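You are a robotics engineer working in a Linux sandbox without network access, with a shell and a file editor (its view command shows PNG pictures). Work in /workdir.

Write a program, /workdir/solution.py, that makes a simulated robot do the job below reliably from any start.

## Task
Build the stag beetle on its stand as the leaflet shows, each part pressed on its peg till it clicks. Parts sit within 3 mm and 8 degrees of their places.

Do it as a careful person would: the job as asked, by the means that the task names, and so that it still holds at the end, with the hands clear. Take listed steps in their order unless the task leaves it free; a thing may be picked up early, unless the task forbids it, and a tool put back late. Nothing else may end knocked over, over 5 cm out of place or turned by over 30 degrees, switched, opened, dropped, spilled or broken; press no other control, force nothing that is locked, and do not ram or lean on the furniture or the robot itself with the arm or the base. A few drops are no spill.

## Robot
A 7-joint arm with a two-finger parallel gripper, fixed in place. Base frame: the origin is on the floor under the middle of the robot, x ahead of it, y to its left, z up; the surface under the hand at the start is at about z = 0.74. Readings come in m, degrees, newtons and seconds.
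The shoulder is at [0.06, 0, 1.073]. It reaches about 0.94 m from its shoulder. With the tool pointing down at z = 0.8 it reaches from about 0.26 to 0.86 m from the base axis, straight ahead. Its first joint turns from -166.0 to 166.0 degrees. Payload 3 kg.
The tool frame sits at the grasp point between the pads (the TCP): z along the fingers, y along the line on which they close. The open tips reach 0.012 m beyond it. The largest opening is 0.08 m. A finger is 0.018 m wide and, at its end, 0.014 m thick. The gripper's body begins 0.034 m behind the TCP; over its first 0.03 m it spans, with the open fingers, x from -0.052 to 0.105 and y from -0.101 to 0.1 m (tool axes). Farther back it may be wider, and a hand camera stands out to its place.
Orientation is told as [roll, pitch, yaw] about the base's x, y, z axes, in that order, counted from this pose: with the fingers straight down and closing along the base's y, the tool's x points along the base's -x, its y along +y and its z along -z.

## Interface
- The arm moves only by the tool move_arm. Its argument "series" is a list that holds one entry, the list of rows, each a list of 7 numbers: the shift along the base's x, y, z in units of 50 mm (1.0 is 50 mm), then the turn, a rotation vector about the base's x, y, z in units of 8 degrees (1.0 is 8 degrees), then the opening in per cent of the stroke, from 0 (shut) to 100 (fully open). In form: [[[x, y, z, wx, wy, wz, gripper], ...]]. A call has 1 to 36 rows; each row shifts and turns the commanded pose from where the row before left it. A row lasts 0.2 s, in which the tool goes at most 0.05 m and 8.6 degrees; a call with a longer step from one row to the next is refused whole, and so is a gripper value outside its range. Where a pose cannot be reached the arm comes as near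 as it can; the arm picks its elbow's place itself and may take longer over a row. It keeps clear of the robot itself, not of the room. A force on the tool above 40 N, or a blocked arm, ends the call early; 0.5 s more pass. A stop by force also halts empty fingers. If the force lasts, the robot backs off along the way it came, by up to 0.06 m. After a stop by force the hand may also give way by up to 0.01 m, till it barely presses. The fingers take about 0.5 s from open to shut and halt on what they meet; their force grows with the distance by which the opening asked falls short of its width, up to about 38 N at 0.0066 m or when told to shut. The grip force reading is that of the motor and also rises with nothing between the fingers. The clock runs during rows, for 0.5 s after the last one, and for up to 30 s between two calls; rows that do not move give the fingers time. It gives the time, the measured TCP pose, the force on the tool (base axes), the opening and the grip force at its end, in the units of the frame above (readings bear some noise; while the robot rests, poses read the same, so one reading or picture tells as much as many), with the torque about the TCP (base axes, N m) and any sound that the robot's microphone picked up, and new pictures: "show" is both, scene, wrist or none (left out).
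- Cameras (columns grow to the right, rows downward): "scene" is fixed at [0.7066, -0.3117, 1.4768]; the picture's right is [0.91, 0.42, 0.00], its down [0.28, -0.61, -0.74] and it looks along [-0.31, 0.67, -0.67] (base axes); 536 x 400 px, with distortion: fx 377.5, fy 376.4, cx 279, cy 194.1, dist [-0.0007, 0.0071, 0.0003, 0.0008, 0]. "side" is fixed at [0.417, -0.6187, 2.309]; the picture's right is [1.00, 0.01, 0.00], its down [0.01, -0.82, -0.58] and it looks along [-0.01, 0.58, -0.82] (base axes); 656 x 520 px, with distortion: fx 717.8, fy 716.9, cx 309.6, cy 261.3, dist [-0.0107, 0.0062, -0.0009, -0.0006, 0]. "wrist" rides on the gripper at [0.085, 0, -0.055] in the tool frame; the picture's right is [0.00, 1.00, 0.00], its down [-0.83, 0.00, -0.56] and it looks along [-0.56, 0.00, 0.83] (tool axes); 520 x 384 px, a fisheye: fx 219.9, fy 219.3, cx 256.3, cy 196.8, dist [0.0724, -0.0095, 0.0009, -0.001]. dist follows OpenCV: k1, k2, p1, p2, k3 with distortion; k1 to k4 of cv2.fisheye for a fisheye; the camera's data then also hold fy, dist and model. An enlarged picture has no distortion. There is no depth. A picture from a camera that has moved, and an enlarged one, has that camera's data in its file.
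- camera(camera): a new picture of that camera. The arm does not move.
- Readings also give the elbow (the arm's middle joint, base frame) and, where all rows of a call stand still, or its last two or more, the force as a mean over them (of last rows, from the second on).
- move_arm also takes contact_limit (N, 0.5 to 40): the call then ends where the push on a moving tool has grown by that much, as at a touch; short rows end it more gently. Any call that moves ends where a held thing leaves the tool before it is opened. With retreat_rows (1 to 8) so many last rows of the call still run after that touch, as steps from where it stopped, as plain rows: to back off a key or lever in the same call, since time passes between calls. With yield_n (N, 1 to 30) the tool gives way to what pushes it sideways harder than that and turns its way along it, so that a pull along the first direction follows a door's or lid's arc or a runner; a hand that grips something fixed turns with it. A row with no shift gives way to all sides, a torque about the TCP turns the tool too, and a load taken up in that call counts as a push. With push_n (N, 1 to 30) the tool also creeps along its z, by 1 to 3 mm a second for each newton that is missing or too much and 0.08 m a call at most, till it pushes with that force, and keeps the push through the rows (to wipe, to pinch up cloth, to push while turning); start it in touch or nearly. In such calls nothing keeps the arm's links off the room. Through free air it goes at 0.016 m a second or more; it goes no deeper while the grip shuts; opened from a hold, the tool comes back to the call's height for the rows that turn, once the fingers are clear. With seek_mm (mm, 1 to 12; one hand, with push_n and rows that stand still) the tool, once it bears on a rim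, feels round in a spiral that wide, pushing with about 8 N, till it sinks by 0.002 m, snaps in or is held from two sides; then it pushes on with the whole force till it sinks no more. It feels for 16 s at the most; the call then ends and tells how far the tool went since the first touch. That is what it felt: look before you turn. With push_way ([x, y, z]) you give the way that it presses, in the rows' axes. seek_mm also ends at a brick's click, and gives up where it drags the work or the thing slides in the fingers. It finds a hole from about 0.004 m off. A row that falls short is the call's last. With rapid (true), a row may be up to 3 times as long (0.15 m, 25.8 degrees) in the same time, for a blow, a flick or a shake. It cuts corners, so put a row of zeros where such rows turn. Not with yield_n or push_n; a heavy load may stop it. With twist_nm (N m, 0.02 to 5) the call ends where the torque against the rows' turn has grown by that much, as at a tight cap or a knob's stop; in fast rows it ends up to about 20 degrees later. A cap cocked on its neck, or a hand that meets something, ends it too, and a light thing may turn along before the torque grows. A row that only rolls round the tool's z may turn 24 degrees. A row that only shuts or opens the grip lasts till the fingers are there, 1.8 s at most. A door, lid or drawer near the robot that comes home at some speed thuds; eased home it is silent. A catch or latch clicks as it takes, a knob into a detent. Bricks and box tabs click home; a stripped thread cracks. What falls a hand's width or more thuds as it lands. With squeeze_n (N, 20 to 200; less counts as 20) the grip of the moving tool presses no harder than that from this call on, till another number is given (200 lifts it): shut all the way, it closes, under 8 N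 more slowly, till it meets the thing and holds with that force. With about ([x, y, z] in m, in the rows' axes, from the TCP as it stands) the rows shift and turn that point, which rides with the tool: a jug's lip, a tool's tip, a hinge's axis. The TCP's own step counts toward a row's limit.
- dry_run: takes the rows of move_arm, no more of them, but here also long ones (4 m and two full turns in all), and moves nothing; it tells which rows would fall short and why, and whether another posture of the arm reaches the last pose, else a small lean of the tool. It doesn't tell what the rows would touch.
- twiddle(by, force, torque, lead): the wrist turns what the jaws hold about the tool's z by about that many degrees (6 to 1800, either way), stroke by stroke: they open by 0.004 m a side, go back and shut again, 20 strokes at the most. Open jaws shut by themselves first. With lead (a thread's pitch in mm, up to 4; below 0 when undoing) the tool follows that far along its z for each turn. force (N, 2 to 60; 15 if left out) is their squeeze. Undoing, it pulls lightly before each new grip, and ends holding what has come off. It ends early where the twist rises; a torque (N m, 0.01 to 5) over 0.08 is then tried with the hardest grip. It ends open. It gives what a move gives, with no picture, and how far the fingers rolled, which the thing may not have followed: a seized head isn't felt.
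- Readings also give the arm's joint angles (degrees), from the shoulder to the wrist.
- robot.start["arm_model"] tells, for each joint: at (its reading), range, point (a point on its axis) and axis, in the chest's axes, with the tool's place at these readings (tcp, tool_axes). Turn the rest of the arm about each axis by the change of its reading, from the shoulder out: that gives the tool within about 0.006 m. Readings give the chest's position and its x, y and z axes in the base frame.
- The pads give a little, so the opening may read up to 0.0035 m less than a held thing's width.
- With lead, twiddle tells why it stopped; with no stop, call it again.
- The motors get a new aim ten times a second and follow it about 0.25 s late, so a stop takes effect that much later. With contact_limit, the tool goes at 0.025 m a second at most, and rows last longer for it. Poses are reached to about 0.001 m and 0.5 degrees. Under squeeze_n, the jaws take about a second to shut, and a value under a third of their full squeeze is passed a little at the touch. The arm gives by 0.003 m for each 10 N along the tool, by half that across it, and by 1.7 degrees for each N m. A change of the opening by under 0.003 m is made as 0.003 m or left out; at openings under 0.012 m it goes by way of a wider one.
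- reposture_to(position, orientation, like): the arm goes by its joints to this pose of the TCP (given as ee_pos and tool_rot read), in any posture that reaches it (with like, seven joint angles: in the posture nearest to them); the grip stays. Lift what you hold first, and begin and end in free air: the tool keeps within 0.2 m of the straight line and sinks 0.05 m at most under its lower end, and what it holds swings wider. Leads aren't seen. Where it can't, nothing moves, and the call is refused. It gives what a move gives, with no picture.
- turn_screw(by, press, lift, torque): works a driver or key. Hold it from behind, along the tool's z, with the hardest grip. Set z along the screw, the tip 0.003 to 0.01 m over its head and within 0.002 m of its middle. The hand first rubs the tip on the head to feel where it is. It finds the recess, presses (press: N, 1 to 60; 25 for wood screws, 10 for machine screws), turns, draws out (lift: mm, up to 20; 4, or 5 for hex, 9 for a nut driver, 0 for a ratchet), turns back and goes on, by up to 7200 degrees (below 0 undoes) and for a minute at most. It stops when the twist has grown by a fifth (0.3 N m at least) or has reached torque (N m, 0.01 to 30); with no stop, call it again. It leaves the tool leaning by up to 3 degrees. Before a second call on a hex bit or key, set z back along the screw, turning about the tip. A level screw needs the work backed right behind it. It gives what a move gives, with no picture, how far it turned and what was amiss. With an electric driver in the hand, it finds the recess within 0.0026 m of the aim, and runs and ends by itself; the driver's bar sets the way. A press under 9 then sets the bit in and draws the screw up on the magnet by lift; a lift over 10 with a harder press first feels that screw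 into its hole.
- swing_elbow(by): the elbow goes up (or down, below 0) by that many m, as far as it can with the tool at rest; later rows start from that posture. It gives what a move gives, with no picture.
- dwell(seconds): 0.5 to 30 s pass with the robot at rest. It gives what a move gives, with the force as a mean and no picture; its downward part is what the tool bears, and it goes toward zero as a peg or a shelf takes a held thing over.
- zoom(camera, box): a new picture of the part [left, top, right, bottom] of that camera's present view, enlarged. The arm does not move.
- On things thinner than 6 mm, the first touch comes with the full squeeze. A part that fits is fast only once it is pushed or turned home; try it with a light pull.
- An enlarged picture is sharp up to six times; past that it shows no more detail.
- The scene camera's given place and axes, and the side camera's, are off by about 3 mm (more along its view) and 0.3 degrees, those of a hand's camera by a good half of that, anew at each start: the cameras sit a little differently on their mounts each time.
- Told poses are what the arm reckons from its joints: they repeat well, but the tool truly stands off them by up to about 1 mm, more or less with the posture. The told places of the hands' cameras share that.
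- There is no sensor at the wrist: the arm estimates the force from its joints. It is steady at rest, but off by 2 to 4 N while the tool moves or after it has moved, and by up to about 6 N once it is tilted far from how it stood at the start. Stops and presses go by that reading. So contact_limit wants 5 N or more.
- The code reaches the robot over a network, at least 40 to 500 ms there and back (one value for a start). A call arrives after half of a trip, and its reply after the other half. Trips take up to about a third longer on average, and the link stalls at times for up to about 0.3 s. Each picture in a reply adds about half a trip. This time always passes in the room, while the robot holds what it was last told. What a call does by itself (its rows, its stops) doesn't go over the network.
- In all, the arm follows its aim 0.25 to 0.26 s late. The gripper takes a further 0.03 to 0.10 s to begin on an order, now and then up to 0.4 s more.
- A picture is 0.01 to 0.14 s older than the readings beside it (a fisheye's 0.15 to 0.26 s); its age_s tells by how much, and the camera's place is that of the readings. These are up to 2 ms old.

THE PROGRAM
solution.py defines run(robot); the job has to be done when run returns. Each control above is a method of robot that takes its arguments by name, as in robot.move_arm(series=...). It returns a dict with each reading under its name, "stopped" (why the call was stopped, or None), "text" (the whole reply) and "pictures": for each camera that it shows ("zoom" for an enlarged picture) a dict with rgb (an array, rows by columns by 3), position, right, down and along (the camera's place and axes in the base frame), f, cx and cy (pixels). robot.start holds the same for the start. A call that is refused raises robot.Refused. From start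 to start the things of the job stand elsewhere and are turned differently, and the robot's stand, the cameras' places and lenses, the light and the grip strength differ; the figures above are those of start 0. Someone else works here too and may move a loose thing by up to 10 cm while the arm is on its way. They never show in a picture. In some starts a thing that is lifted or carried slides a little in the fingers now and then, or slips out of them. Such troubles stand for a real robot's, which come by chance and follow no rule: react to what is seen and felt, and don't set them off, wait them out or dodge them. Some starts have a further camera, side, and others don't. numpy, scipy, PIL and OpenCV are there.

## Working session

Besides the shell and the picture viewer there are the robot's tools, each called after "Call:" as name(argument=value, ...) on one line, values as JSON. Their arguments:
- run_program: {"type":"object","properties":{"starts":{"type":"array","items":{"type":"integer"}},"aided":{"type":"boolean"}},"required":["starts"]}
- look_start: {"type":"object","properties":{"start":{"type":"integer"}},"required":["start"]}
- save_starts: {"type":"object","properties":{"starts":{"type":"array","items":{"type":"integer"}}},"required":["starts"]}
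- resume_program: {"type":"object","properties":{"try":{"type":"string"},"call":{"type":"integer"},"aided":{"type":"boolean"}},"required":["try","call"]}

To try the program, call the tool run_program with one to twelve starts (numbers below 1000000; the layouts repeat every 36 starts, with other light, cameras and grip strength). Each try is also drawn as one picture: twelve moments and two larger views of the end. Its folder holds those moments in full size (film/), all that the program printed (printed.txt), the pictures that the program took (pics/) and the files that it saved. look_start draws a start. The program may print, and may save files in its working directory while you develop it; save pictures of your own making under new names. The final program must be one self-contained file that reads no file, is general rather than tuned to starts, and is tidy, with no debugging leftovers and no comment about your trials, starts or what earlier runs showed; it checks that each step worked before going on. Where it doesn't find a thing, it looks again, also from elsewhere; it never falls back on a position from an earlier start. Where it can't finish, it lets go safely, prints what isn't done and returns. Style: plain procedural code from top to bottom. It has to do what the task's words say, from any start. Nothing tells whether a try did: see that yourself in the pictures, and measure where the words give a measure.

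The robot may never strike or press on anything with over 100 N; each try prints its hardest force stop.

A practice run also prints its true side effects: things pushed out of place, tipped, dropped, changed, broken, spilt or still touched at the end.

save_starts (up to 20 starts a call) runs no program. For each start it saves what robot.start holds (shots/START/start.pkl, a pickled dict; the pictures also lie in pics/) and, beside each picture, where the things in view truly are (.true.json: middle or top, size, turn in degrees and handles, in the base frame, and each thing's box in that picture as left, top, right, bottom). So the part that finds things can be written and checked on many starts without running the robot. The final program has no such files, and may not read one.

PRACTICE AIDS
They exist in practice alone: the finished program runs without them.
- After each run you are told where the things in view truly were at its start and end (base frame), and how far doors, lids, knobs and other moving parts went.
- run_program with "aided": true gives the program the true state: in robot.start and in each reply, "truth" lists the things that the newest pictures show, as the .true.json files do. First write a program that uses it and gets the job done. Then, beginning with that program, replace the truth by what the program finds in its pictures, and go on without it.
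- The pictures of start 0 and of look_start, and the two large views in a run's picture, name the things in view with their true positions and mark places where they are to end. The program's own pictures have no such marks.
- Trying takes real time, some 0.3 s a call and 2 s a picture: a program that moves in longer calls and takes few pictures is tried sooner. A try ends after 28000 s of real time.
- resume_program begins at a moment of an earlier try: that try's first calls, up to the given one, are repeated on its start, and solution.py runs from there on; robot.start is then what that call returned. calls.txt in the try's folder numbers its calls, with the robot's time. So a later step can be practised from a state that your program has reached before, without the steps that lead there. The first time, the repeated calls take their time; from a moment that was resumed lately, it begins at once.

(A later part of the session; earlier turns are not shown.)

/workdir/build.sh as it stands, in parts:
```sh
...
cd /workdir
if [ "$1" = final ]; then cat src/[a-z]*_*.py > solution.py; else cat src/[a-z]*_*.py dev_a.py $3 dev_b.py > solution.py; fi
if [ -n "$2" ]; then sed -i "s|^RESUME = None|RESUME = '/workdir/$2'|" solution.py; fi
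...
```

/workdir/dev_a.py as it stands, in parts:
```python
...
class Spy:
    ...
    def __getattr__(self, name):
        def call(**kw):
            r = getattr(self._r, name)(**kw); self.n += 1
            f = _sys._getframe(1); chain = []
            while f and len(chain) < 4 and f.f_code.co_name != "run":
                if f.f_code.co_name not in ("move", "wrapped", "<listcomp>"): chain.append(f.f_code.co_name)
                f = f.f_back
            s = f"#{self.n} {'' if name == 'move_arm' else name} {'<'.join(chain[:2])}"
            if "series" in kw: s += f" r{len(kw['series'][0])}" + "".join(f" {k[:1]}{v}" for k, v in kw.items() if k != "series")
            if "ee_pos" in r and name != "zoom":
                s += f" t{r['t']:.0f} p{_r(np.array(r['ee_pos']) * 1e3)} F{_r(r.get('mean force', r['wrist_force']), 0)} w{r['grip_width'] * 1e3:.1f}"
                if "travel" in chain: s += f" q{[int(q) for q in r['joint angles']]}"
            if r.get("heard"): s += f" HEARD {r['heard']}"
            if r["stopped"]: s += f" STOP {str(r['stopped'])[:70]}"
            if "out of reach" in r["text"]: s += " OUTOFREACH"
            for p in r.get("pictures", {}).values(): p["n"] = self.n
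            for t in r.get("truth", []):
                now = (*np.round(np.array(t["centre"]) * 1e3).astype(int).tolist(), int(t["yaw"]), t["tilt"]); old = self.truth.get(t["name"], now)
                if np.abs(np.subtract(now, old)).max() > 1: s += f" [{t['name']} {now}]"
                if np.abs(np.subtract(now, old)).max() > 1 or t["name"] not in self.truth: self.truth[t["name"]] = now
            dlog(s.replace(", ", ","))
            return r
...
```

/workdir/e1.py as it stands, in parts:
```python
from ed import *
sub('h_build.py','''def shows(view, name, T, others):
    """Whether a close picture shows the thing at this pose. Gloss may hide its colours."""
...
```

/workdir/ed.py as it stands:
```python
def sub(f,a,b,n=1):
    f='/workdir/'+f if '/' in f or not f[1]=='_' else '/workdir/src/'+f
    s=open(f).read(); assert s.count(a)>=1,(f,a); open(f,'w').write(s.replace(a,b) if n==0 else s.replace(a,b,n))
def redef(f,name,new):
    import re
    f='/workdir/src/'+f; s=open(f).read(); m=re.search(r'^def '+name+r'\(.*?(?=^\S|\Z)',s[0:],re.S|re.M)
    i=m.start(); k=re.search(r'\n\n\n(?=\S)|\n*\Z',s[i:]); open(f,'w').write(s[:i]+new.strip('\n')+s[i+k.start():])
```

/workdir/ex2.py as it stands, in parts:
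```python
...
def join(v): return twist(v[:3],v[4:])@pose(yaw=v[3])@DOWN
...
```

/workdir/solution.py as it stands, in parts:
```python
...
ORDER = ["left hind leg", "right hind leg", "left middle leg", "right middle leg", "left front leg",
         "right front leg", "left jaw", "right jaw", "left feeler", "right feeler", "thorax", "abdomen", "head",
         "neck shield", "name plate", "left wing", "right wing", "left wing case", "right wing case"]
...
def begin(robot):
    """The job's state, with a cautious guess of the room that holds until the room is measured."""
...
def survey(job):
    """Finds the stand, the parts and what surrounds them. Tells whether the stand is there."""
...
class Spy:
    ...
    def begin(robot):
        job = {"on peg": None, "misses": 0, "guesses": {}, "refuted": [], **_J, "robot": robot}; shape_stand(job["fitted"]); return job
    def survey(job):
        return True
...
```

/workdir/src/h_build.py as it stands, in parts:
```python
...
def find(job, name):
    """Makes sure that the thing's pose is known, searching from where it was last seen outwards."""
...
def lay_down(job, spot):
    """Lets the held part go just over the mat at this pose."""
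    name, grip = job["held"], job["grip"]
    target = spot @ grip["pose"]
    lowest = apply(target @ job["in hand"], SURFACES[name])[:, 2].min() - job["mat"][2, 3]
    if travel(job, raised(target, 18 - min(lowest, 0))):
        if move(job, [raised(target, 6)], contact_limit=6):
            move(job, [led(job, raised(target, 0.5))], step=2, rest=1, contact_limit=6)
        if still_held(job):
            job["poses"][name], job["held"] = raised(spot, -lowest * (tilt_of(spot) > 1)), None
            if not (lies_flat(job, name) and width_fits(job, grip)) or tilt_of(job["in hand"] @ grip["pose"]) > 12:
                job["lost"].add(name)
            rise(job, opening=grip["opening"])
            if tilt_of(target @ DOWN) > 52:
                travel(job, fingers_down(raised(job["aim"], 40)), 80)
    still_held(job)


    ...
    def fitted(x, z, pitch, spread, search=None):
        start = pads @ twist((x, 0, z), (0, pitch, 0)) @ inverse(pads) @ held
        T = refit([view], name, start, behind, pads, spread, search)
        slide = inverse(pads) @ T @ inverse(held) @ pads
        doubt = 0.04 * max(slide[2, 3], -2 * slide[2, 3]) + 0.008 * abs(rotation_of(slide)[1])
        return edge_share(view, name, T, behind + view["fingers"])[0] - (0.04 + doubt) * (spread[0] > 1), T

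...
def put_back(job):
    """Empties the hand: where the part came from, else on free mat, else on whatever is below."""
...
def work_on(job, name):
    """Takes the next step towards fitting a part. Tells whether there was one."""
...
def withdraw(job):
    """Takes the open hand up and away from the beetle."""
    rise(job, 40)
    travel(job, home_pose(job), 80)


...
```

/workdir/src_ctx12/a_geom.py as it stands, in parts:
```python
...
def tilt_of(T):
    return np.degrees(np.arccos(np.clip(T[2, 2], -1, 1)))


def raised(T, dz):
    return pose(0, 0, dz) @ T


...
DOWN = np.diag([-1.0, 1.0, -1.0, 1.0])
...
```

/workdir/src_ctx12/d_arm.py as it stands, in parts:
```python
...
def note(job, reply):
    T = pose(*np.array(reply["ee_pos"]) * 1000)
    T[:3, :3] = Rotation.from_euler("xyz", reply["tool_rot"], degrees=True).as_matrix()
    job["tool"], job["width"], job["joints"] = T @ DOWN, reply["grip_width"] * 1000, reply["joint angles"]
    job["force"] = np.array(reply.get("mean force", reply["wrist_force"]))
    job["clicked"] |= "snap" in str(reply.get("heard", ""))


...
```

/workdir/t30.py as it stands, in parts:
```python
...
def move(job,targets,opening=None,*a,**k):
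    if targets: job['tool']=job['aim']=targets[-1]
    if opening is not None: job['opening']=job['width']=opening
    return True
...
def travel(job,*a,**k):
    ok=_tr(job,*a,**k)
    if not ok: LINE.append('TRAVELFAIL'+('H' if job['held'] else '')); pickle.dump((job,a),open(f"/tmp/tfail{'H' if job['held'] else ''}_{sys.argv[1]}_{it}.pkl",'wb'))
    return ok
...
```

```bash
cd /workdir && cat > /tmp/e.py <<'EOF'
exec(open('/workdir/ed.py').read())
sub('h_build.py','''    if travel(job, raised(target, 18 - min(lowest, 0))):
        if move(''','''    sideways = tilt_of(target @ DOWN) > 52
    if travel(job, raised(target, (50 if sideways else 18) - min(lowest, 0))):
        if sideways:
            with suppress(job["robot"].Refused):
                note(job, job["robot"].swing_elbow(by=0.3))
        if move(''')
sub('h_build.py','''            if tilt_of(target @ DOWN) > 52:
                travel''','''            if sideways:
                travel''')
sub('dev_a.py','''if "travel" in chain:''','''if "travel" in chain or name == "swing_elbow":''')
EOF
python3 /tmp/e.py; sed -i 's/^NAMES = .*/NAMES = ["right jaw", "left jaw"]/' x_flip.py && ./build.sh dev "" x_flip.py
```

```text
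(no output)
```

Call:
run_program(starts=[116], aided=true)

```text
start 116: the program ran to its end; ended at 483 s after 166 calls; force stops 0; side effects: none; picture: runs/051_start116/film.png
truly, at the start (base frame, m): beetle stand middle [0.523, 0.175, 0.762], turned -90.0 degrees; beetle abdomen middle [0.553, -0.222, 0.751], turned 26.0 degrees; beetle thorax middle [0.459, 0.537, 0.759], turned 167.0 degrees; neck shield middle [0.645, -0.181, 0.754], turned -83.0 degrees; beetle head middle [0.443, 0.627, 0.752], turned 25.0 degrees; name plate middle [0.456, -0.208, 0.747], turned 125.0 degrees; left front leg middle [0.557, 0.312, 0.746], turned -82.0 degrees; left middle leg middle [0.487, 0.424, 0.746], turned -92.0 degrees; left hind leg middle [0.439, 0.319, 0.746], turned -120.0 degrees; left jaw middle [0.59, 0.552, 0.746], turned 101.0 degrees; left feeler middle [0.572, 0.45, 0.746], turned -86.0 degrees; left wing middle [0.667, 0.317, 0.745], turned 97.0 degrees; left wing case middle [0.7, 0.457, 0.748], turned -12.0 degrees; right front leg middle [0.567, 0.041, 0.746], turned -91.0 degrees; right middle leg middle [0.396, -0.092, 0.746], turned 133.0 degrees; right hind leg middle [0.441, 0.05, 0.746], turned 101.0 degrees
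truly, at the end (base frame, m): beetle stand middle [0.523, 0.175, 0.762], turned -90.0 degrees; beetle abdomen middle [0.553, -0.222, 0.751], turned 26.0 degrees; beetle thorax middle [0.459, 0.537, 0.759], turned 167.0 degrees; neck shield middle [0.645, -0.181, 0.754], turned -83.0 degrees; beetle head middle [0.443, 0.627, 0.752], turned 25.0 degrees; name plate middle [0.456, -0.208, 0.747], turned 125.0 degrees; left front leg middle [0.557, 0.312, 0.746], turned -82.0 degrees; left middle leg middle [0.487, 0.424, 0.746], turned -92.0 degrees; left hind leg middle [0.439, 0.319, 0.746], turned -120.0 degrees; left jaw middle [0.61, 0.57, 0.746], turned 80.0 degrees; left feeler middle [0.572, 0.45, 0.746], turned -86.0 degrees; left wing middle [0.667, 0.317, 0.745], turned 97.0 degrees; left wing case middle [0.7, 0.457, 0.748], turned -12.0 degrees; right front leg middle [0.567, 0.041, 0.746], turned -91.0 degrees; right middle leg middle [0.396, -0.092, 0.746], turned 133.0 degrees; right hind leg middle [0.44, 0.052, 0.746], turned 104.0 degrees
```

```bash
cd /workdir; for d in runs/051_*; do grep -E "^==|tumble|seek|RESULT|RIGHTING|FAILED|NO WAY|take_hold:|drag:|STOP|Error|end real|swing|travel<lay|lay_down<" $d/trace.txt | cut -c1-170; done
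```

```text
== right jaw real0s lost[] call30
  take_hold: right jaw (0.0, -2.5, 90.0) lean-8 cost64 at[212.0, 16.0, 6.0]
  tumble w14 from(-8,0) to(90,-10) tilt98
#38  travel<lay_down r35 t99 p[466.4,11.7,863.4] F[-1.0,-1.0,-2.0] w13.1 q[25,27,6,144,-86,93,1]
#39 swing_elbow lay_down<set_upright t100 p[466.4,11.6,863.3] F[-1.0,-1.0,-2.0] w13.1 q[25,27,6,144,-86,93,1] OUTOFREACH
#40  lay_down<set_upright r2 c6 t103 p[467.7,11.1,819.2] F[-1.0,-2.0,1.0] w13.1
#41  lay_down<set_upright r4 c6 t105 p[467.1,11.3,813.5] F[-0.0,-1.0,0.0] w13.1
#44  travel<lay_down r16 t112 p[459.3,7.2,902.9] F[-1.0,0.0,-0.0] w79.4 q[14,-7,-14,156,-3,30,-103]
  seek right jaw 0.57 at[473.0,25.0,744.0] tilt172 truthNone
  RIGHTING
  take_hold: right jaw (0.0, -1.0, 0.0) lean161 cost81 at[153.0, -77.0, 4.0]
  tumble w14 from(-14,7) to(90,15) tilt71
#60  travel<lay_down r33 t166 p[460.6,-25.6,858.8] F[-4.0,-1.0,-1.0] w13.1 q[-70,38,35,137,57,77,4]
#61 swing_elbow lay_down<set_upright t168 p[461.4,-24.9,858.5] F[-2.0,-2.0,-2.0] w13.1 q[-55,33,21,136,63,85,1] OUTOFREACH
#62  lay_down<set_upright r2 c6 t170 p[461.9,-24.8,813.9] F[-3.0,-1.0,1.0] w13.1
#63  lay_down<set_upright r4 c6 t172 p[461.0,-25.9,810.7] F[-3.0,-1.0,0.0] w13.1 STOP stopped in row 4: the force on the tool changed by as much as was aske
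#66  travel<lay_down r15 t179 p[448.7,-22.6,899.3] F[-0.0,-0.0,-1.0] w79.8 q[-41,-10,40,157,13,30,75]
  seek right jaw 0.68 at[478.0,-57.0,745.0] tilt170 truthNone
  take_hold: right jaw (0.0, -1.0, 0.0) lean161 cost72 at[235.0, -72.0, 5.0]
  tumble w14 from(-15,8) to(90,10) tilt71
#82  travel<lay_down r36 t234 p[482.5,-41.1,859.1] F[-3.0,-2.0,-2.0] w13.1 q[-19,30,-14,139,86,97,0]
#83  travel<lay_down r1 t235 p[482.6,-41.2,859.1] F[-3.0,-2.0,-2.0] w13.1 q[-19,30,-14,140,87,97,0]
#84 swing_elbow lay_down<set_upright t236 p[482.5,-41.1,859.0] F[-2.0,-2.0,-2.0] w13.1 q[-19,30,-14,140,87,97,0] OUTOFREACH
#85  lay_down<set_upright r2 c6 t239 p[484.3,-41.5,815.4] F[-3.0,-1.0,-0.0] w13.1
#86  lay_down<set_upright r4 c6 t240 p[483.0,-41.6,810.1] F[-4.0,-1.0,-2.0] w13.1
#89  travel<lay_down r14 t247 p[475.1,-37.5,898.6] F[-0.0,-0.0,-1.0] w79.8 q[0,-3,-4,153,0,30,103]
  seek right jaw 0.78 at[507.0,-56.0,754.0] tilt92 truthNone
  take_hold: right jaw (4.0, 1.0, 0.0) lean62 cost33 at[234.0, -43.0, 14.0]
  tumble w14 from(-30,-1) to(40,0) tilt22
#106  travel<lay_down r14 t299 p[537.8,-29.5,778.5] F[1.0,0.0,-1.0] w11.8 q[71,52,-54,145,12,1,-98]
#107  lay_down<set_upright r1 c6 t300 p[537.6,-31.2,765.6] F[0.0,-0.0,1.0] w11.8
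#108  lay_down<set_upright r4 c6 t302 p[537.4,-31.2,760.8] F[-1.0,0.0,1.0] w11.8
  seek right jaw 0.82 at[519.0,-56.0,746.0] tilt0 truthNone
  RESULT right jaw 3 True None
== left jaw real0s lost[] call118
  drag: left jaw (1.0, 1.0, -1.0) lean0 cost4 at[-376.0, 41.0, 6.0]
  take_hold: left jaw (0.0, -2.5, 90.0) lean0 cost76 at[-356.0, 21.0, 7.0]
  tumble w14 from(0,0) to(100,10) tilt100
#136  travel<lay_down r32 t396 p[536.2,557.9,891.5] F[-1.0,-0.0,-2.0] w13.1 q[76,54,-15,90,-101,78,-41] [left jaw (554,541,861,82,100)]
#137 swing_elbow lay_down<set_upright t397 p[536.4,557.3,891.3] F[-2.0,-1.0,-1.0] w13.1 q[66,53,-3,91,-109,85,-42] OUTOFREACH
#138  lay_down<set_upright r2 c6 t400 p[536.1,557.1,847.5] F[-1.0,-0.0,-2.0] w13.1 [left jaw (553,540,816,82,100)]
#139  lay_down<set_upright r4 c6 t401 p[536.2,557.4,841.2] F[-2.0,-2.0,-1.0] w13.1 [left jaw (554,541,810,82,100)]
#142  travel<lay_down r18 t409 p[537.7,565.9,931.1] F[-0.0,-0.0,1.0] w80.0 q[26,48,34,74,-27,65,-120]
  seek left jaw 0.87 at[631.0,571.0,746.0] tilt0 truth(630,570,746,78,0)
  drag: left jaw (2.0, 3.0, -1.0) lean12 cost16 at[-393.0, 81.0, 6.0]
  drag: left jaw (3.0, 1.0, -1.0) lean-10 cost16 at[-392.0, 71.0, 6.0]
  RIGHTING
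  RESULT left jaw 0 True (611, 570, 746, 79, 0)
end real470s
```

```bash
cd /workdir && cat src/c_see.py src/f_survey.py && awk 'length>120' src/*_*.py && ./build.sh dev && grep -c "_spoil" solution.py
```

```text
# ---------------------------------------------------------------- cameras

def view_of(picture):
    """A picture with its camera's told pose, and a softened copy in which edges are sought."""
    view = dict(picture)
    u, _, v = np.linalg.svd(np.array([picture["right"], picture["down"], picture["along"]]).T)
    view["pose"] = pose(*np.array(picture["position"]) * 1000)
    view["pose"][:3, :3] = u @ v
    view["soft"] = np.sqrt(cv2.GaussianBlur(picture["rgb"].astype(np.float32), (0, 0), 0.8) + 25)
    return view


def project(view, points):
    q = apply(inverse(view["pose"]), points)
    if view.get("model") == "fisheye":
        r = np.hypot(q[..., 0], q[..., 1]) + 1e-9
        a = np.arctan2(r, q[..., 2])
        scale = a * np.polyval(list(view["dist"])[3::-1] + [1], a * a) / r
    else:
        scale = 1 / np.maximum(q[..., 2], 1)
    return q[..., :2] * (scale * view["f"])[..., None] + (view["cx"], view["cy"])


def rays(view, pixels):
    way = np.c_[(pixels - (view["cx"], view["cy"])) / view["f"], np.ones(len(pixels))]
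    return way / np.linalg.norm(way, axis=1, keepdims=True) @ view["pose"][:3, :3].T


def ground_behind(view, pixels, mat):
    """The places (x, y) in the mat's plane and frame that lie behind the pixels."""
    way, eye = rays(view, pixels), view["pose"][:3, 3]
    return apply(inverse(mat), eye + way * ((mat[2, 3] - eye[2]) / np.minimum(way[:, 2], -0.3))[:, None])[:, :2]


def in_picture(view, pixels, border=0):
    return ((pixels >= border) & (pixels < np.array(view["rgb"].shape[1::-1]) - 1 - border)).all(-1)


def sample(image, pixels):
    pixels = pixels.astype(np.float32)
    return cv2.remap(image, pixels[..., 0], pixels[..., 1], cv2.INTER_LINEAR, borderMode=cv2.BORDER_REPLICATE)


def plane_grid(xs, ys, z=0.0):
    x, y = np.meshgrid(xs, ys)
    return np.stack([x, y, np.full(x.shape, z)], -1)


def top_view(view, points):
    """The picture's colours at a grid of points, and where the picture covers them."""
    pixels = project(view, points)
    return sample(view["rgb"], pixels).astype(np.float32), in_picture(view, pixels)


def find_mat(pictures):
    """The pose of the pale mat with wood around it: x along the table, y towards the wall."""
    x, y = np.meshgrid(np.arange(-480, 481, 6), np.arange(-186, 241, 6))
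    inner = (abs(x) < 420) & (abs(y) < 150)
    rim = inner & ((abs(x) > 390) | (abs(y) > 120))
    strips = ((abs(x) > 436) & (abs(x) < 452) & (abs(y) < 160)) | ((y < -164) & (y > -178))
    back = (y > 166) & ((abs(x) > 240) | (y < 178))
    pattern = (strips / strips.sum() + back / back.sum() - rim / rim.sum() - inner / inner.sum()).astype(np.float32)
    views = [view_of(pictures[name]) for name in ("scene", "wrist")]
    grid = plane_grid(np.arange(-1000, 1000, 6), np.arange(100, 1050, 6))
    best = (-np.inf, None)
    for yaw in range(-200, 21, 2):
        frame = pose(0, 0, TABLE, yaw)
        points, total = apply(frame, grid), 0
        for view in views:
            rgb, seen = top_view(view, points)
            way = points - view["pose"][:3, 3]
            seen &= way @ view["pose"][:3, 2] > 0.35 * np.linalg.norm(way, axis=-1)
            if seen.any():
                warm = np.log((rgb[..., 0] + 10) / (rgb[..., 2] + 10))
                wood = np.clip((warm - np.percentile(warm[seen], 25)) / 0.5, 0, 1)
                total = total + cv2.matchTemplate(np.where(seen, wood - 0.3, 0).astype(np.float32), pattern,
                                                  cv2.TM_CCORR)
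        if np.ndim(total):
            _, score, _, (u, v) = cv2.minMaxLoc(total)
            if score > best[0]:
                best = (score, frame @ pose(*grid[v, u] + (480, 186, 0)))
    return best[1]


# ---------------------------------------------------------------- fitting shapes to pictures
# A scene is a list of (shape name, pose).

# Log of red over green, log of green over blue and log brightness, against the mat; then the hue's tolerance.
PAINTS = {"black": (0.09, 0.01, -1.0, 0.1), "brown": (0.19, 0.05, -0.75, 0.07), "rust": (0.42, 0.11, -0.85, 0.11),
          "wood": (0.26, 0.3, -0.3, 0.07), "amber": (0.25, 0.48, -0.22, 0.1), "yellow": (0.17, 0.56, -0.1, 0.14),
          "red": (0.78, 0.04, -0.55, 0.2), "blue": (-0.22, -0.43, -0.45, 0.17), "green": (-0.43, 0.4, -0.65, 0.18),
          "white": (0.08, 0.02, -0.1, 0.1), "label": (0.15, 0.5, -0.1, 0.16), "orange": (0.34, 0.74, -0.26, 0.17),
          "ochre": (0.4, 0.41, -0.84, 0.09), "tan": (0.22, 0.38, -0.22, 0.09)}
# Other looks of the glossy paints, which depend on the light that they mirror.
SHEENS = {"rust": [(0.58, 0.2, -0.85, 0.1), (0.38, 0.01, -0.45, 0.08), (0.23, -0.03, -0.25, 0.06)],
          "brown": [(0.24, 0.1, -0.8, 0.06)], "yellow": [(0.19, 0.76, -0.12, 0.14)]}
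ROUND_WEIGHT = 0.15
BRIGHTNESS = {"": -0.15, **{colour: paint[2] for colour, paint in PAINTS.items()}}


def first_hit(view, pixels, scene):
    """The distance to the nearest solid behind each pixel, and that solid's colour."""
    depth, colours = np.full(len(pixels), np.inf), np.full(len(pixels), "", "U6")
    ways = rays(view, pixels)
    for name, T in scene:
        eye, way = apply(inverse(T), view["pose"][:3, 3]), ways @ T[:3, :3]
        for s in SHAPES[name]:
            off = s["middle"] - eye
            near = np.flatnonzero(off @ off - (way @ off) ** 2 < s["radius"] ** 2)
            if len(near):
                slope = way[near] @ s["planes"][:, :3].T + 1e-12
                reach = -(s["planes"][:, :3] @ eye + s["planes"][:, 3]) / slope
                enter = np.where(slope < 0, reach, 0).max(1)
                hit = (enter < np.where(slope > 0, reach, np.inf).min(1)) & (enter < depth[near])
                depth[near[hit]], colours[near[hit]] = enter[hit], s["colour"]
    return depth, colours


def outline(view, name, T, others=(), step=3.0):
    """Points of the shape where the picture should show an edge, their normals, and their kinds.

    A kind is whether the picture gets brighter along the normal, and whether the edge is of a block or a peg.
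    """
    points, normals, colours, square = [], [], [], []
    for s in SHAPES[name]:
        pixels = project(view, apply(T, s["corners"]))
        if (pixels.max(0) < 0).any() or (pixels.min(0) > view["rgb"].shape[1::-1]).any():
            continue
        a = cv2.convexHull(pixels.astype(np.float32), returnPoints=False)[:, 0]
        b = np.roll(a, -1)
        side = pixels[b] - pixels[a]
        length = np.linalg.norm(side, axis=1) + 1e-9
        ends = np.cumsum(length)
        along = np.arange(step / 2, min(ends[-1], 6000), step)
        k = np.searchsorted(ends, along)
        share = (1 - (ends[k] - along) / length[k])[:, None]
        points += list(s["corners"][a[k]] * (1 - share) + s["corners"][b[k]] * share)
        normals += list(side[k, ::-1] * (1, -1) / length[k, None])
        colours += [s["colour"]] * len(k)
        square += [s["square"]] * len(k)
    points, normals, colours = np.reshape(points, (-1, 3)), np.reshape(normals, (-1, 2)), np.array(colours, "U6")
    placed = apply(T, points)
    pixels, distance = project(view, placed), np.linalg.norm(placed - view["pose"][:3, 3], axis=1)
    depth, beyond = first_hit(view, pixels + normals * (0.4 * view["f"] / distance)[:, None], [(name, T), *others])
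    keep = (depth > distance - 1.5) & (beyond != colours) & (colours != "wood") & in_picture(view, pixels, 4)
    rise = np.array([BRIGHTNESS.get(b, np.nan) - BRIGHTNESS.get(a, np.nan) for a, b in zip(colours, beyond)])
    return points[keep], normals[keep], np.c_[1 * (rise > 0.42) - (rise < -0.42), square][keep]


def edge_strength(view, pixels, normals, kinds, offsets):
    """The colour step across each outline point's normal, at offsets half a pixel apart."""
    if not len(pixels):
        return np.zeros((0, len(offsets)))
    offsets = np.r_[offsets[0] - 0.5, offsets, offsets[-1] + 0.5]
    line = pixels[:, None] + normals[:, None] * offsets[None, :, None]
    aside = (normals[:, ::-1] * (1.5, -1.5))[:, None]
    profile = (sample(view["soft"], line) + sample(view["soft"], line + aside) + sample(view["soft"], line - aside)) / 3
    step = profile[:, 2:] - profile[:, :-2]
    return np.linalg.norm(step, axis=2) * (step.sum(2) * kinds[:, :1] >= 0)


def nearest_edges(view, name, T, others, radius):
    """Outline points, their normals, the pixels of the edges near them, and their weights (0 with no edge)."""
    points, normals, kinds = outline(view, name, T, others)
    pixels = project(view, apply(T, points))
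    offsets = np.arange(-radius - 0.5, radius + 0.6, 0.5)
    strength = edge_strength(view, pixels, normals, kinds, offsets)
    k = np.clip((strength * np.exp(-0.8 * (offsets / radius) ** 2)).argmax(1), 1, len(offsets) - 2)
    rows = np.arange(len(k))
    for _ in range(2):
        k = np.clip(k + np.argmax([strength[rows, k + d] for d in (-1, 0, 1)], axis=0) - 1, 1, len(offsets) - 2)
    before, peak, after = (strength[rows, k + d] for d in (-1, 0, 1))
    offset = offsets[k] + 0.5 * np.clip(0.5 * (before - after) / np.minimum(before - 2 * peak + after, -1e-6), -1, 1)
    found = (peak >= np.maximum(before, after)) & (peak > 0.25)
    return points, normals, pixels + normals * offset[:, None], found * np.where(kinds[:, 1], 1, ROUND_WEIGHT)


def rough_alignment(setup, spread):
    """Tries many values of the unknowns, each up to its spread from zero, for the most outline on edges."""
    x = np.zeros(len(spread))
    outlines = [outline(*item, 5.0) for item in setup(x)]

    def offsets(x):
        return np.concatenate([(project(view, apply(T, points)) * normals).sum(1)
                               for (view, _, T, _), (points, normals, _) in zip(setup(x), outlines)])

    slopes = np.stack([(offsets(d) - offsets(x)) / 1e-3 for d in 1e-3 * np.eye(len(x))], 1)
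    if not len(slopes):
        return x
    reach = int(np.clip(np.percentile(abs(slopes) @ spread, 90), 3, 70))
    strength = np.vstack([edge_strength(view, project(view, apply(T, points)), normals, kinds,
                                        np.arange(-reach, reach + 0.1, 0.5))
                          for (view, _, T, _), (points, normals, kinds) in zip(setup(x), outlines)])
    chance, weight = np.random.default_rng(0), 1 + 2 * np.vstack([kinds[:, 1:] for _, _, kinds in outlines])
    for scale in (1, 0.4, 0.15):
        votes = ndimage.gaussian_filter1d(weight * strength / (strength + 2), 0.16 * reach * scale)
        tries = x + chance.uniform(-scale, scale, (1500, len(x))) * spread
        k = np.clip(2 * (tries @ slopes.T + reach) + 0.5, 0, 4 * reach).astype(int)
        x = tries[votes[np.arange(len(votes)), k].sum(1).argmax()]
    return x


def align(setup, spread, radii, search=None):
    """Finds the unknowns, each about its spread from zero, that put the outlines on the edges.

    setup(unknowns) gives a list of (view, shape name, pose, other things in the scene).
    """
    spread = np.asarray(spread, float)
    x = rough_alignment(setup, np.asarray(search, float)) if search else np.zeros(len(spread))
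    for radius in radii:
        matches = [nearest_edges(*item, radius) for item in setup(x)]

        def misses(x):
            return np.concatenate([((project(view, apply(T, points)) - edges) * normals).sum(1)
                                   for (view, _, T, _), (points, normals, edges, _) in zip(setup(x), matches)])

        miss, trust = misses(x), np.concatenate([match[3] for match in matches])
        slopes = np.stack([(misses(x + d) - miss) / 1e-3 for d in 1e-3 * np.eye(len(x))], 1)
        step = np.zeros(len(x))
        for softness in (0.6, 0.4, 0.3, 0.3):
            weight = trust / (1 + ((miss + slopes @ step) / (softness * radius)) ** 2) ** 2 / radius ** 2
            step = -np.linalg.solve(slopes.T @ (slopes * weight[:, None]) + np.diag(spread ** -2),
                                    slopes.T @ (weight * miss) + x / spread ** 2)
        x = x + step
    return x


# ---------------------------------------------------------------- getting to know the table

WALL = 268.0


def leaflet(xs, foot):
    """Points on a tent-shaped leaflet whose front foot runs through the (xs, foot) of the mat's frame."""
    heights = np.arange(0, 301, 8)
    front = [(x, y + 0.145 * z, z) for x, y in zip(xs[::2], foot[::2]) for z in heights]
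    ends = [(xs[k], y, z) for k in (0, -1) for z in heights for y in np.arange(foot[k] + 0.145 * z, WALL, 8)]
    return np.array(front + ends)


def begin(robot):
    """The job's state, with a cautious guess of the room that holds until the room is measured."""
    job = {"robot": robot, "mat": find_mat(robot.start["pictures"]), "wall": WALL - 18, "levels": [],
           "correction": np.eye(4), "cast": np.ones(3), "opening": 80.0,
           "poses": {}, "lost": set(), "guesses": {}, "refuted": [], "stand levels": [], "pulled": 0.0,
           "fitted": [], "held": None, "on peg": None, "clicked": False, "misses": 0, "failed": []}
    shape_stand([])
    note(job, robot.start)
    job["aim"] = job["tool"]
    job["lens"] = view_of(robot.start["pictures"]["wrist"])
    job["mount"] = inverse(job["tool"]) @ job["lens"]["pose"]
    xs = np.arange(-800, 801, 8)
    beside = plane_grid(np.r_[-700:-470:20, 480:701:20], np.arange(-160, 200, 20), 200).reshape(-1, 3)
    job["room"] = apply(job["mat"], np.vstack([leaflet(xs, 0 * xs + 155), beside]))
    return job


def overview(job):
    """Pictures from high above all along the table, and of each end from two more places."""
    mat, views, ends = job["mat"], [], []
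    side = np.sign(apply(inverse(mat), job["tool"][:3, 3])[0]) or 1
    for x in side * np.array([510, 350, 180, 0, -180, -350, -510]):
        view = look_at(job, apply(mat, (x, 35, 0)), 235, 400, yaw_of(mat) + 180)
        views += [view] if view else []
        if view and abs(x) > 500:
            ends.append([view])
            for shift in ((0, -75, 0), (-np.sign(x) * 65, 35, 0)):
                if travel(job, pose(*mat[:3, :3] @ shift) @ job["aim"]):
                    ends[-1].append(photograph(job, disc(apply(mat, (1.05 * x, -10, 30)), 175)))
    return views, ends


def colour_cast(views, mat):
    """The mat's hue under this light."""
    grid = apply(mat, plane_grid(np.arange(-410, 411, 5), np.arange(-140, 141, 5)))
    colours = np.vstack([rgb[seen & (rgb.max(-1) < 250)] for rgb, seen in (top_view(view, grid) for view in views)])
    return np.median(colours / (colours.mean(1, keepdims=True) + 1e-6), axis=0)


def calibrate(job):
    """Finds how the camera really sits on the hand, and the table's height, from pictures of the bare stand."""
    stand = job["poses"]["stand"]
    views = [look_at(job, apply(stand, (0, 30, DECK)), 55, 190, yaw_of(stand) + turn, slant)
             for turn, slant in ((160, 32), (90, 0), (90, 38), (20, 32))]
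    views = [view for view in views if view]
    if len(views) < 3:
        return False
    stand = settle(views, "stand", stand, reach=8)

    def setup(x):
        return [({**view, "pose": view["pose"] @ twist(x[:3], x[3:6])}, "stand", stand @ pose(*x[6:]), view["fingers"])
                for view in views]

    x = align(setup, (2, 2, 3, 0.2, 0.2, 0.2, 4, 4, 1, 2), (24, 18, 14, 10, 7, 5, 3, 2, 2))
    if np.mean([edge_share(*item)[0] for item in setup(x)]) < 0.5:
        return False
    job["correction"] = job["correction"] @ twist(x[:3], x[3:6])
    job["poses"]["stand"] = stand @ pose(*x[6:])
    job["mat"][2, 3] = job["poses"]["stand"][2, 3]
    return True


def back_strip(views, mat, xs, ys):
    """Where some picture shows bare wood behind the mat, and where all of them show paper."""
    grid = apply(mat, plane_grid(xs, ys))
    wood = np.zeros(grid.shape[:2], bool)
    paper = ~wood
    for view in views:
        rgb, seen = top_view(view, grid)
        seen &= np.isinf(first_hit(view, project(view, grid).reshape(-1, 2), view["fingers"])[0]).reshape(seen.shape)
        t = tones(rgb, view["white"])
        warm = (t[..., 0] > 0.14) & (t[..., 1] > 0.15)
        wood |= seen & warm
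        paper &= ~seen | (~warm & (t[..., 2] > -0.8))
    return wood, paper


def find_wall(job, views):
    """Squares the mat's frame up with the line along which the wood ends."""
    xs, ys = np.r_[-530:-250:4, 250:530:4], np.arange(220, 300)
    wood = cv2.erode(back_strip(views, job["mat"], xs, ys)[0].astype(np.uint8), np.ones((9, 1)), anchor=(0, 8))
    edge = (wood * ys[:, None]).max(0)
    found = abs(edge - WALL) < 25
    if min(found[xs < 0].sum(), found[xs > 0].sum()) > 15:
        slope, middle = theilslopes(edge[found], xs[found], method="joint")[:2]
        job["mat"] = job["mat"] @ pose(0, middle - WALL, 0, np.degrees(slope))
        job["wall"] = WALL - 2


def find_leaflets(views, mat):
    """Points on the leaflets that stand behind the mat."""
    xs, ys = np.arange(-720, 721, 4), np.arange(163, WALL)
    paper = ndimage.binary_opening(back_strip(views, mat, xs, ys)[1], np.ones((4, 2)))
    paper[-1] = True
    foot = ndimage.median_filter(ys[paper.argmax(0)], 3)
    standing = ndimage.binary_closing(foot < WALL - 25, np.ones(9))
    runs = ndimage.label(ndimage.binary_opening(standing, np.ones(22)) | (abs(xs) < 120) | (abs(xs) > 640))[0]
    points = []
    for run, in ndimage.find_objects(runs):
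        x, y = xs[run], foot[run]
        slope = np.clip(theilslopes(y, x)[0], -0.07, 0.07) if x[0] < 0 < x[-1] else 0
        x_wider = np.arange(x[0] - 4, x[-1] + 5, 4)
        points.append(leaflet(x_wider, min(np.percentile(y - slope * x, 25), 200) - 3 + slope * x_wider))
    return apply(mat, np.vstack(points))


def edge_points(view, others, table):
    """The places of the picture's edges, found by matching it with the others height by height."""
    pixels = plane_grid(*(np.arange(0, n, 2) for n in view["rgb"].shape[1::-1]))[..., :2]
    way, eye = rays(view, pixels.reshape(-1, 2)).reshape(*pixels.shape[:2], 3), view["pose"][:3, 3]
    corners, heights = ([0, 0, -1, -1], [0, -1, 0, -1]), np.arange(-8, 190, 2.0)

    def detail(image):
        return image - cv2.blur(image, (5, 5))

    def product(a, b):
        return cv2.blur((a * b).sum(-1), (5, 5))

    own = detail(sample(view["soft"], pixels))
    scores = np.zeros((len(heights), *pixels.shape[:2]), np.float32)
    for score, z in zip(scores, heights):
        plane = eye + way[corners] * ((table + z - eye[2]) / way[corners][:, 2:])
        for other in others:
            warp = cv2.getPerspectiveTransform(np.float32(project(other, plane)), np.float32(pixels[corners] / 2))
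            theirs = detail(cv2.warpPerspective(other["soft"], warp, pixels.shape[1::-1]))
            score += 2 * product(own, theirs) / (product(own, own) + product(theirs, theirs) + 0.05) / len(others)
    best, z = scores.max(0), heights[scores.argmax(0)]
    rival = np.where(abs(heights[:, None, None] - z) > 12, scores, -1).max(0)
    sure = (best > 0.6) & (best > rival + 0.08) & ((own * own).sum(-1) > 0.7 * product(own, own)) & (z > 6)
    return eye + way[sure] * ((table + z[sure] - eye[2]) / way[sure][:, 2])[:, None]


def find_neighbours(job, views):
    """Points on the things that stand beside the mat, filled in down to the table."""
    mat, parts = job["mat"], KDTree(things_as_points(job)[:, :2])
    clouds = [edge_points(view, [v for v in views if v is not view], mat[2, 3]) for view in views]
    points = np.vstack(clouds)
    seen_by = sum(KDTree(cloud).query(points)[0] < 5 for cloud in clouds)
    x, y, _ = apply(inverse(mat), points).T
    points = points[(seen_by > 1) & (abs(x) > 440) & (abs(y) < 170) & (parts.query(points[:, :2])[0] > 7)]
    tops = np.unique((points / 3).round() * 3, axis=0)
    columns = np.vstack([(tops / (3, 3, 9) - (0, 0, drop)).round() * (3, 3, 9) for drop in range(1, 21)])
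    return np.vstack([tops, np.unique(columns[columns[:, 2] > mat[2, 3]], axis=0)])


def survey(job):
    """Finds the stand, the parts and what surrounds them. Tells whether the stand is there."""
    views, ends = overview(job)
    if not views:
        return False
    everything = views + [view for end in ends for view in end[1:]]
    job["cast"] = colour_cast(views, job["mat"])
    for view in everything:
        expose(view, job["cast"])
    job["poses"] = recognise(views, job["mat"], ["stand"], {})
    told = inverse(job["correction"])
    if not job["poses"] or not calibrate(job):
        return False
    for view in everything:
        view["pose"] = view["pose"] @ told @ job["correction"]
    find_wall(job, views)
    for pictures in (views, everything):
        missing = [name for name in ORDER if name not in job["poses"]]
        job["poses"].update(recognise(pictures, job["mat"], missing, job["poses"]))
    job["room"] = np.vstack([find_leaflets(views, job["mat"])]
                            + [find_neighbours(job, end) for end in ends if len(end) > 1])
    return True
0
```

Call:
run_program(starts=[97,118,119,120], aided=true)

```text
start 97: the program ran to its end; ended at 2329 s after 778 calls; force stops 0; side effects: none; picture: runs/052_start97/film.png
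truly, at the start (base frame, m): beetle stand middle [0.551, 0.251, 0.762], turned -43.0 degrees; beetle abdomen middle [0.812, -0.059, 0.751], turned -32.0 degrees; beetle thorax middle [0.259, 0.451, 0.759], turned 167.0 degrees; neck shield middle [0.859, 0.01, 0.754], turned -75.0 degrees; beetle head middle [0.4, 0.689, 0.752], turned -121.0 degrees; name plate middle [0.829, -0.119, 0.747], turned -135.0 degrees; left front leg middle [0.492, 0.367, 0.746], turned -37.0 degrees; left middle leg middle [0.358, 0.392, 0.746], turned -40.0 degrees; left hind leg middle [0.396, 0.291, 0.746], turned -76.0 degrees; left jaw middle [0.541, 0.602, 0.746], turned 146.0 degrees; left feeler middle [0.363, 0.5, 0.746], turned -40.0 degrees; left wing middle [0.537, 0.455, 0.745], turned -37.0 degrees; left wing case middle [0.448, 0.573, 0.748], turned -47.0 degrees; right front leg middle [0.677, 0.204, 0.746], turned -43.0 degrees; right middle leg middle [0.666, 0.022, 0.746], turned -26.0 degrees; right hind leg middle [0.61, 0.087, 0.746], turned -13.0 degrees
truly, at the end (base frame, m): beetle stand middle [0.549, 0.252, 0.762], turned -43.0 degrees; beetle abdomen middle [0.516, 0.217, 0.787], turned -44.0 degrees; beetle thorax middle [0.555, 0.258, 0.796], turned -43.0 degrees; neck shield middle [0.583, 0.288, 0.79], turned -43.0 degrees; beetle head middle [0.607, 0.313, 0.788], turned -44.0 degrees; name plate middle [0.483, 0.182, 0.766], turned -43.0 degrees; left front leg middle [0.567, 0.348, 0.782], turned -43.0 degrees; left middle leg middle [0.499, 0.293, 0.782], turned -43.0 degrees; left hind leg middle [0.476, 0.249, 0.782], turned -43.0 degrees; left jaw middle [0.622, 0.357, 0.782], turned -43.0 degrees; left feeler middle [0.586, 0.35, 0.782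], turned -43.0 degrees; left wing middle [0.486, 0.283, 0.8], turned -43.0 degrees; left wing case middle [0.525, 0.315, 0.814], turned -43.0 degrees; right front leg middle [0.644, 0.275, 0.782], turned -44.0 degrees; right middle leg middle [0.593, 0.204, 0.782], turned -44.0 degrees; right hind leg middle [0.55, 0.179, 0.782], turned -44.0 degrees
The beetle is built.

start 118: the program ran to its end; ended at 1156 s after 576 calls; force stops 0; side effects: none; picture: runs/052_start118/film.png
truly, at the start (base frame, m): beetle stand middle [0.386, 0.41, 0.762], turned -51.0 degrees; beetle abdomen middle [0.664, 0.158, 0.751], turned -111.0 degrees; beetle thorax middle [0.055, 0.653, 0.759], turned -32.0 degrees; neck shield middle [0.808, 0.253, 0.754], turned 14.0 degrees; beetle head middle [0.174, 0.774, 0.752], turned -67.0 degrees; name plate middle [0.635, 0.083, 0.747], turned -54.0 degrees; left front leg middle [0.338, 0.563, 0.746], turned -33.0 degrees; left middle leg middle [0.187, 0.593, 0.746], turned -44.0 degrees; left hind leg middle [0.223, 0.47, 0.746], turned -75.0 degrees; left jaw middle [0.093, 0.56, 0.746], turned 45.0 degrees; left feeler middle [0.225, 0.682, 0.746], turned -38.0 degrees; left wing middle [0.363, 0.672, 0.745], turned -47.0 degrees; left wing case middle [0.236, 0.84, 0.748], turned -62.0 degrees; right front leg middle [0.514, 0.352, 0.746], turned -42.0 degrees; right middle leg middle [0.578, 0.252, 0.746], turned -52.0 degrees; right hind leg middle [0.441, 0.26, 0.746], turned -9.0 degrees
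truly, at the end (base frame, m): beetle stand middle [0.385, 0.41, 0.762], turned -51.0 degrees; beetle abdomen middle [0.348, 0.379, 0.787], turned -51.0 degrees; beetle thorax middle [0.391, 0.415, 0.796], turned -51.0 degrees; neck shield middle [0.423, 0.441, 0.79], turned -51.0 degrees; beetle head middle [0.45, 0.463, 0.788], turned -51.0 degrees; name plate middle [0.311, 0.349, 0.766], turned -51.0 degrees; left front leg middle [0.415, 0.503, 0.782], turned -51.0 degrees; left middle leg middle [0.341, 0.457, 0.782], turned -51.0 degrees; left hind leg middle [0.313, 0.416, 0.782], turned -50.0 degrees; left jaw middle [0.47, 0.505, 0.782], turned -51.0 degrees; left feeler middle [0.434, 0.502, 0.782], turned -51.0 degrees; left wing middle [0.326, 0.449, 0.8], turned -51.0 degrees; left wing case middle [0.369, 0.475, 0.814], turned -50.0 degrees; right front leg middle [0.482, 0.42, 0.782], turned -52.0 degrees; right middle leg middle [0.423, 0.357, 0.782], turned -51.0 degrees; right hind leg middle [0.377, 0.337, 0.782], turned -51.0 degrees
The beetle is built.

start 119: the program ran to its end; ended at 1325 s after 605 calls; force stops 0; side effects: none; picture: runs/052_start119/film.png
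truly, at the start (base frame, m): beetle stand middle [0.401, 0.433, 0.762], turned -49.0 degrees; beetle abdomen middle [0.66, 0.154, 0.751], turned -33.0 degrees; beetle thorax middle [0.046, 0.643, 0.759], turned -29.0 degrees; neck shield middle [0.727, 0.269, 0.754], turned 43.0 degrees; beetle head middle [0.327, 0.792, 0.752], turned 148.0 degrees; name plate middle [0.516, 0.158, 0.747], turned -79.0 degrees; left front leg middle [0.326, 0.544, 0.746], turned -32.0 degrees; left middle leg middle [0.171, 0.566, 0.746], turned -63.0 degrees; left hind leg middle [0.223, 0.47, 0.746], turned -75.0 degrees; left jaw middle [0.258, 0.621, 0.746], turned -48.0 degrees; left feeler middle [0.259, 0.71, 0.746], turned -50.0 degrees; left wing middle [0.382, 0.631, 0.745], turned -57.0 degrees; left wing case middle [0.131, 0.727, 0.748], turned -80.0 degrees; right front leg middle [0.509, 0.355, 0.746], turned -47.0 degrees; right middle leg middle [0.831, 0.274, 0.746], turned 35.0 degrees; right hind leg middle [0.439, 0.274, 0.746], turned -138.0 degrees
truly, at the end (base frame, m): beetle stand middle [0.4, 0.433, 0.762], turned -49.0 degrees; beetle abdomen middle [0.363, 0.401, 0.787], turned -49.0 degrees; beetle thorax middle [0.406, 0.438, 0.796], turned -49.0 degrees; neck shield middle [0.437, 0.465, 0.79], turned -49.0 degrees; beetle head middle [0.464, 0.488, 0.788], turned -49.0 degrees; name plate middle [0.327, 0.37, 0.766], turned -49.0 degrees; left front leg middle [0.427, 0.527, 0.782], turned -49.0 degrees; left middle leg middle [0.354, 0.479, 0.782], turned -49.0 degrees; left hind leg middle [0.327, 0.437, 0.782], turned -49.0 degrees; left jaw middle [0.483, 0.53, 0.782], turned -49.0 degrees; left feeler middle [0.447, 0.527, 0.782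], turned -49.0 degrees; left wing middle [0.34, 0.47, 0.8], turned -49.0 degrees; left wing case middle [0.382, 0.498, 0.814], turned -49.0 degrees; right front leg middle [0.497, 0.446, 0.782], turned -49.0 degrees; right middle leg middle [0.439, 0.381, 0.782], turned -50.0 degrees; right hind leg middle [0.394, 0.36, 0.782], turned -49.0 degrees
The beetle is built.

start 120: the program ran to its end; ended at 1608 s after 660 calls; force stops 0; side effects: none; picture: runs/052_start120/film.png
truly, at the start (base frame, m): beetle stand middle [0.453, 0.066, 0.762], turned -85.0 degrees; beetle abdomen middle [0.498, -0.336, 0.751], turned -140.0 degrees; beetle thorax middle [0.411, 0.51, 0.759], turned 170.0 degrees; neck shield middle [0.344, -0.216, 0.754], turned -69.0 degrees; beetle head middle [0.531, 0.486, 0.752], turned -33.0 degrees; name plate middle [0.424, -0.368, 0.747], turned 80.0 degrees; left front leg middle [0.523, 0.215, 0.746], turned -75.0 degrees; left middle leg middle [0.439, 0.362, 0.746], turned -92.0 degrees; left hind leg middle [0.388, 0.249, 0.746], turned -119.0 degrees; left jaw middle [0.35, 0.407, 0.746], turned 164.0 degrees; left feeler middle [0.522, 0.318, 0.746], turned -86.0 degrees; left wing middle [0.624, 0.245, 0.745], turned -102.0 degrees; left wing case middle [0.628, 0.396, 0.748], turned 168.0 degrees; right front leg middle [0.511, -0.059, 0.746], turned -92.0 degrees; right middle leg middle [0.441, -0.209, 0.746], turned -77.0 degrees; right hind leg middle [0.395, -0.078, 0.746], turned -54.0 degrees
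truly, at the end (base frame, m): beetle stand middle [0.454, 0.063, 0.762], turned -87.0 degrees; beetle abdomen middle [0.406, 0.06, 0.787], turned -87.0 degrees; beetle thorax middle [0.462, 0.063, 0.796], turned -86.0 degrees; neck shield middle [0.503, 0.066, 0.79], turned -87.0 degrees; beetle head middle [0.538, 0.068, 0.788], turned -85.0 degrees; name plate middle [0.358, 0.057, 0.766], turned -86.0 degrees; left front leg middle [0.533, 0.121, 0.782], turned -87.0 degrees; left middle leg middle [0.445, 0.127, 0.782], turned -86.0 degrees; left hind leg middle [0.399, 0.111, 0.782], turned -87.0 degrees; left jaw middle [0.578, 0.09, 0.782], turned -87.0 degrees; left feeler middle [0.548, 0.109, 0.782], turned -86.0 degrees; left wing middle [0.428, 0.129, 0.8], turned -86.0 degrees; left wing case middle [0.48, 0.125, 0.814], turned -87.0 degrees; right front leg middle [0.539, 0.015, 0.782], turned -86.0 degrees; right middle leg middle [0.453, -0.002, 0.782], turned -87.0 degrees; right hind leg middle [0.404, 0.009, 0.782], turned -87.0 degrees
The beetle is built.
```

```bash
cd /workdir && cat > /tmp/e.py <<'EOF'
exec(open('/workdir/ed.py').read())
redef('h_build.py','run','''
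def build(job):
    """Fits the parts in the leaflet's order, and stops at one that can't be fitted."""
    for name in ORDER:
        find(job, name)
    for name in ORDER:
        job["misses"] = 0
        for _ in range(40):
            if name in job["fitted"] or not work_on(job, name):
                break
            put_back(job)
        if name not in job["fitted"]:
            return


def run(robot):
    job = begin(robot)
    try:
        if survey(job) or survey(job):
            build(job)
    except robot.Refused as refusal:
        print("The robot refused a call:", refusal)
        job["aim"] = job["tool"]
    with suppress(robot.Refused):
        put_back(job)
        withdraw(job)
    left = [name for name in ORDER if name not in job["fitted"]]
    print("Not fitted: " + ", ".join(left) if left else "The beetle is built.")
''')
EOF
grep -q "^def build" src/h_build.py || python3 /tmp/e.py; ./build.sh final && python3 - <<'EOF'
import ast,re,collections
s=open('/workdir/solution.py').read(); t=ast.parse(s)
names=[]
for n in t.body:
    if isinstance(n,ast.FunctionDef): names.append(n.name)
    elif isinstance(n,ast.Assign):
        names+= [x.id for tg in n.targets for x in ast.walk(tg) if isinstance(x,ast.Name)]
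    elif isinstance(n,(ast.Import,ast.ImportFrom)): names+=[a.asname or a.name for a in n.names]
loads=collections.Counter(x.id for x in ast.walk(t) if isinstance(x,ast.Name) and isinstance(x.ctx,ast.Load))
print('unused',[n for n in names if not loads[n]]); print('dups',[n for n,c in collections.Counter(names).items() if c>1])
for f in ast.walk(t):
    if isinstance(f,ast.FunctionDef):
        L={x.id for x in ast.walk(f) if isinstance(x,ast.Name) and isinstance(x.ctx,ast.Load)}
        u=[a.arg for a in f.args.args if a.arg not in L]+[x.id for x in ast.walk(f) if isinstance(x,ast.Name) and isinstance(x.ctx,ast.Store) and x.id not in L and x.id!='_']
        if u: print(f.name,u)
print(len(s.splitlines()),'lines', max(map(len,s.splitlines())))
print(re.findall(r'truth|open\(|pickle|dlog|sleep|\bprint\(',s))
EOF
tail -42 solution.py; grep -n "#" solution.py | grep -v -- "-----" | cut -c1-140; cp -r src src_final1; md5sum solution.py
```

```text
unused []
dups []
edge_points ['score', 'score']
best_grip ['name']
2266 lines 120
['print(', 'print(']
    grips = placing_grips(job, name, job["poses"]["stand"], points)
    grip = lifting_grip(job, name, job["poses"][name], grips, points)
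    if not grip:
        return bool(grips) and (relocate(job, name, grips) or loosen(job, name))
    if pick_up(job, name, grip):
        set_in_place(job, name)
    return True


def withdraw(job):
    """Takes the open hand up and away from the beetle."""
    rise(job, 40)
    travel(job, home_pose(job), 80)


def build(job):
    """Fits the parts in the leaflet's order, and stops at one that can't be fitted."""
    for name in ORDER:
        find(job, name)
    for name in ORDER:
        job["misses"] = 0
        for _ in range(40):
            if name in job["fitted"] or not work_on(job, name):
                break
            put_back(job)
        if name not in job["fitted"]:
            return


def run(robot):
    job = begin(robot)
    try:
        if survey(job) or survey(job):
            build(job)
    except robot.Refused as refusal:
        print("The robot refused a call:", refusal)
        job["aim"] = job["tool"]
    with suppress(robot.Refused):
        put_back(job)
        withdraw(job)
    left = [name for name in ORDER if name not in job["fitted"]]
    print("Not fitted: " + ", ".join(left) if left else "The beetle is built.")
74:# A shape is a list of coloured convex solids. A part's origin is the mouth of its socket, and
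75:# its axes are the stand's when it sits in its place: x to the right, y towards the head.
344:# A scene is a list of (shape name, pose).
346:# Log of red over green, log of green over blue and log brightness, against the mat; then the hue's tolerance.
352:# Other looks of the glossy paints, which depend on the light that they mirror.
492:# Boxes in the tool frame, as (x0, x1, y0, y1, z0, z1).
785:# The darkness of the words STAG BEETLE, in cells 1 mm wide and 2 mm high.
1329:# In a part's frame: the pads' middle (x, y), the fingertips' height, the pads' heading and the width between them.
1336:# Grips that only serve to lay a part somewhere else.
1351:# Spots on a part's top on which the shut fingertips can press; the first lies over the socket.
1361:# The parts that leave the fingers no room to press them while they are held: the height at which they're let go.
2000:# Where to feel for a peg after each miss, ahead of and beside the place that the pictures give.
380ed196760aa5360690958315c577de  solution.py
```

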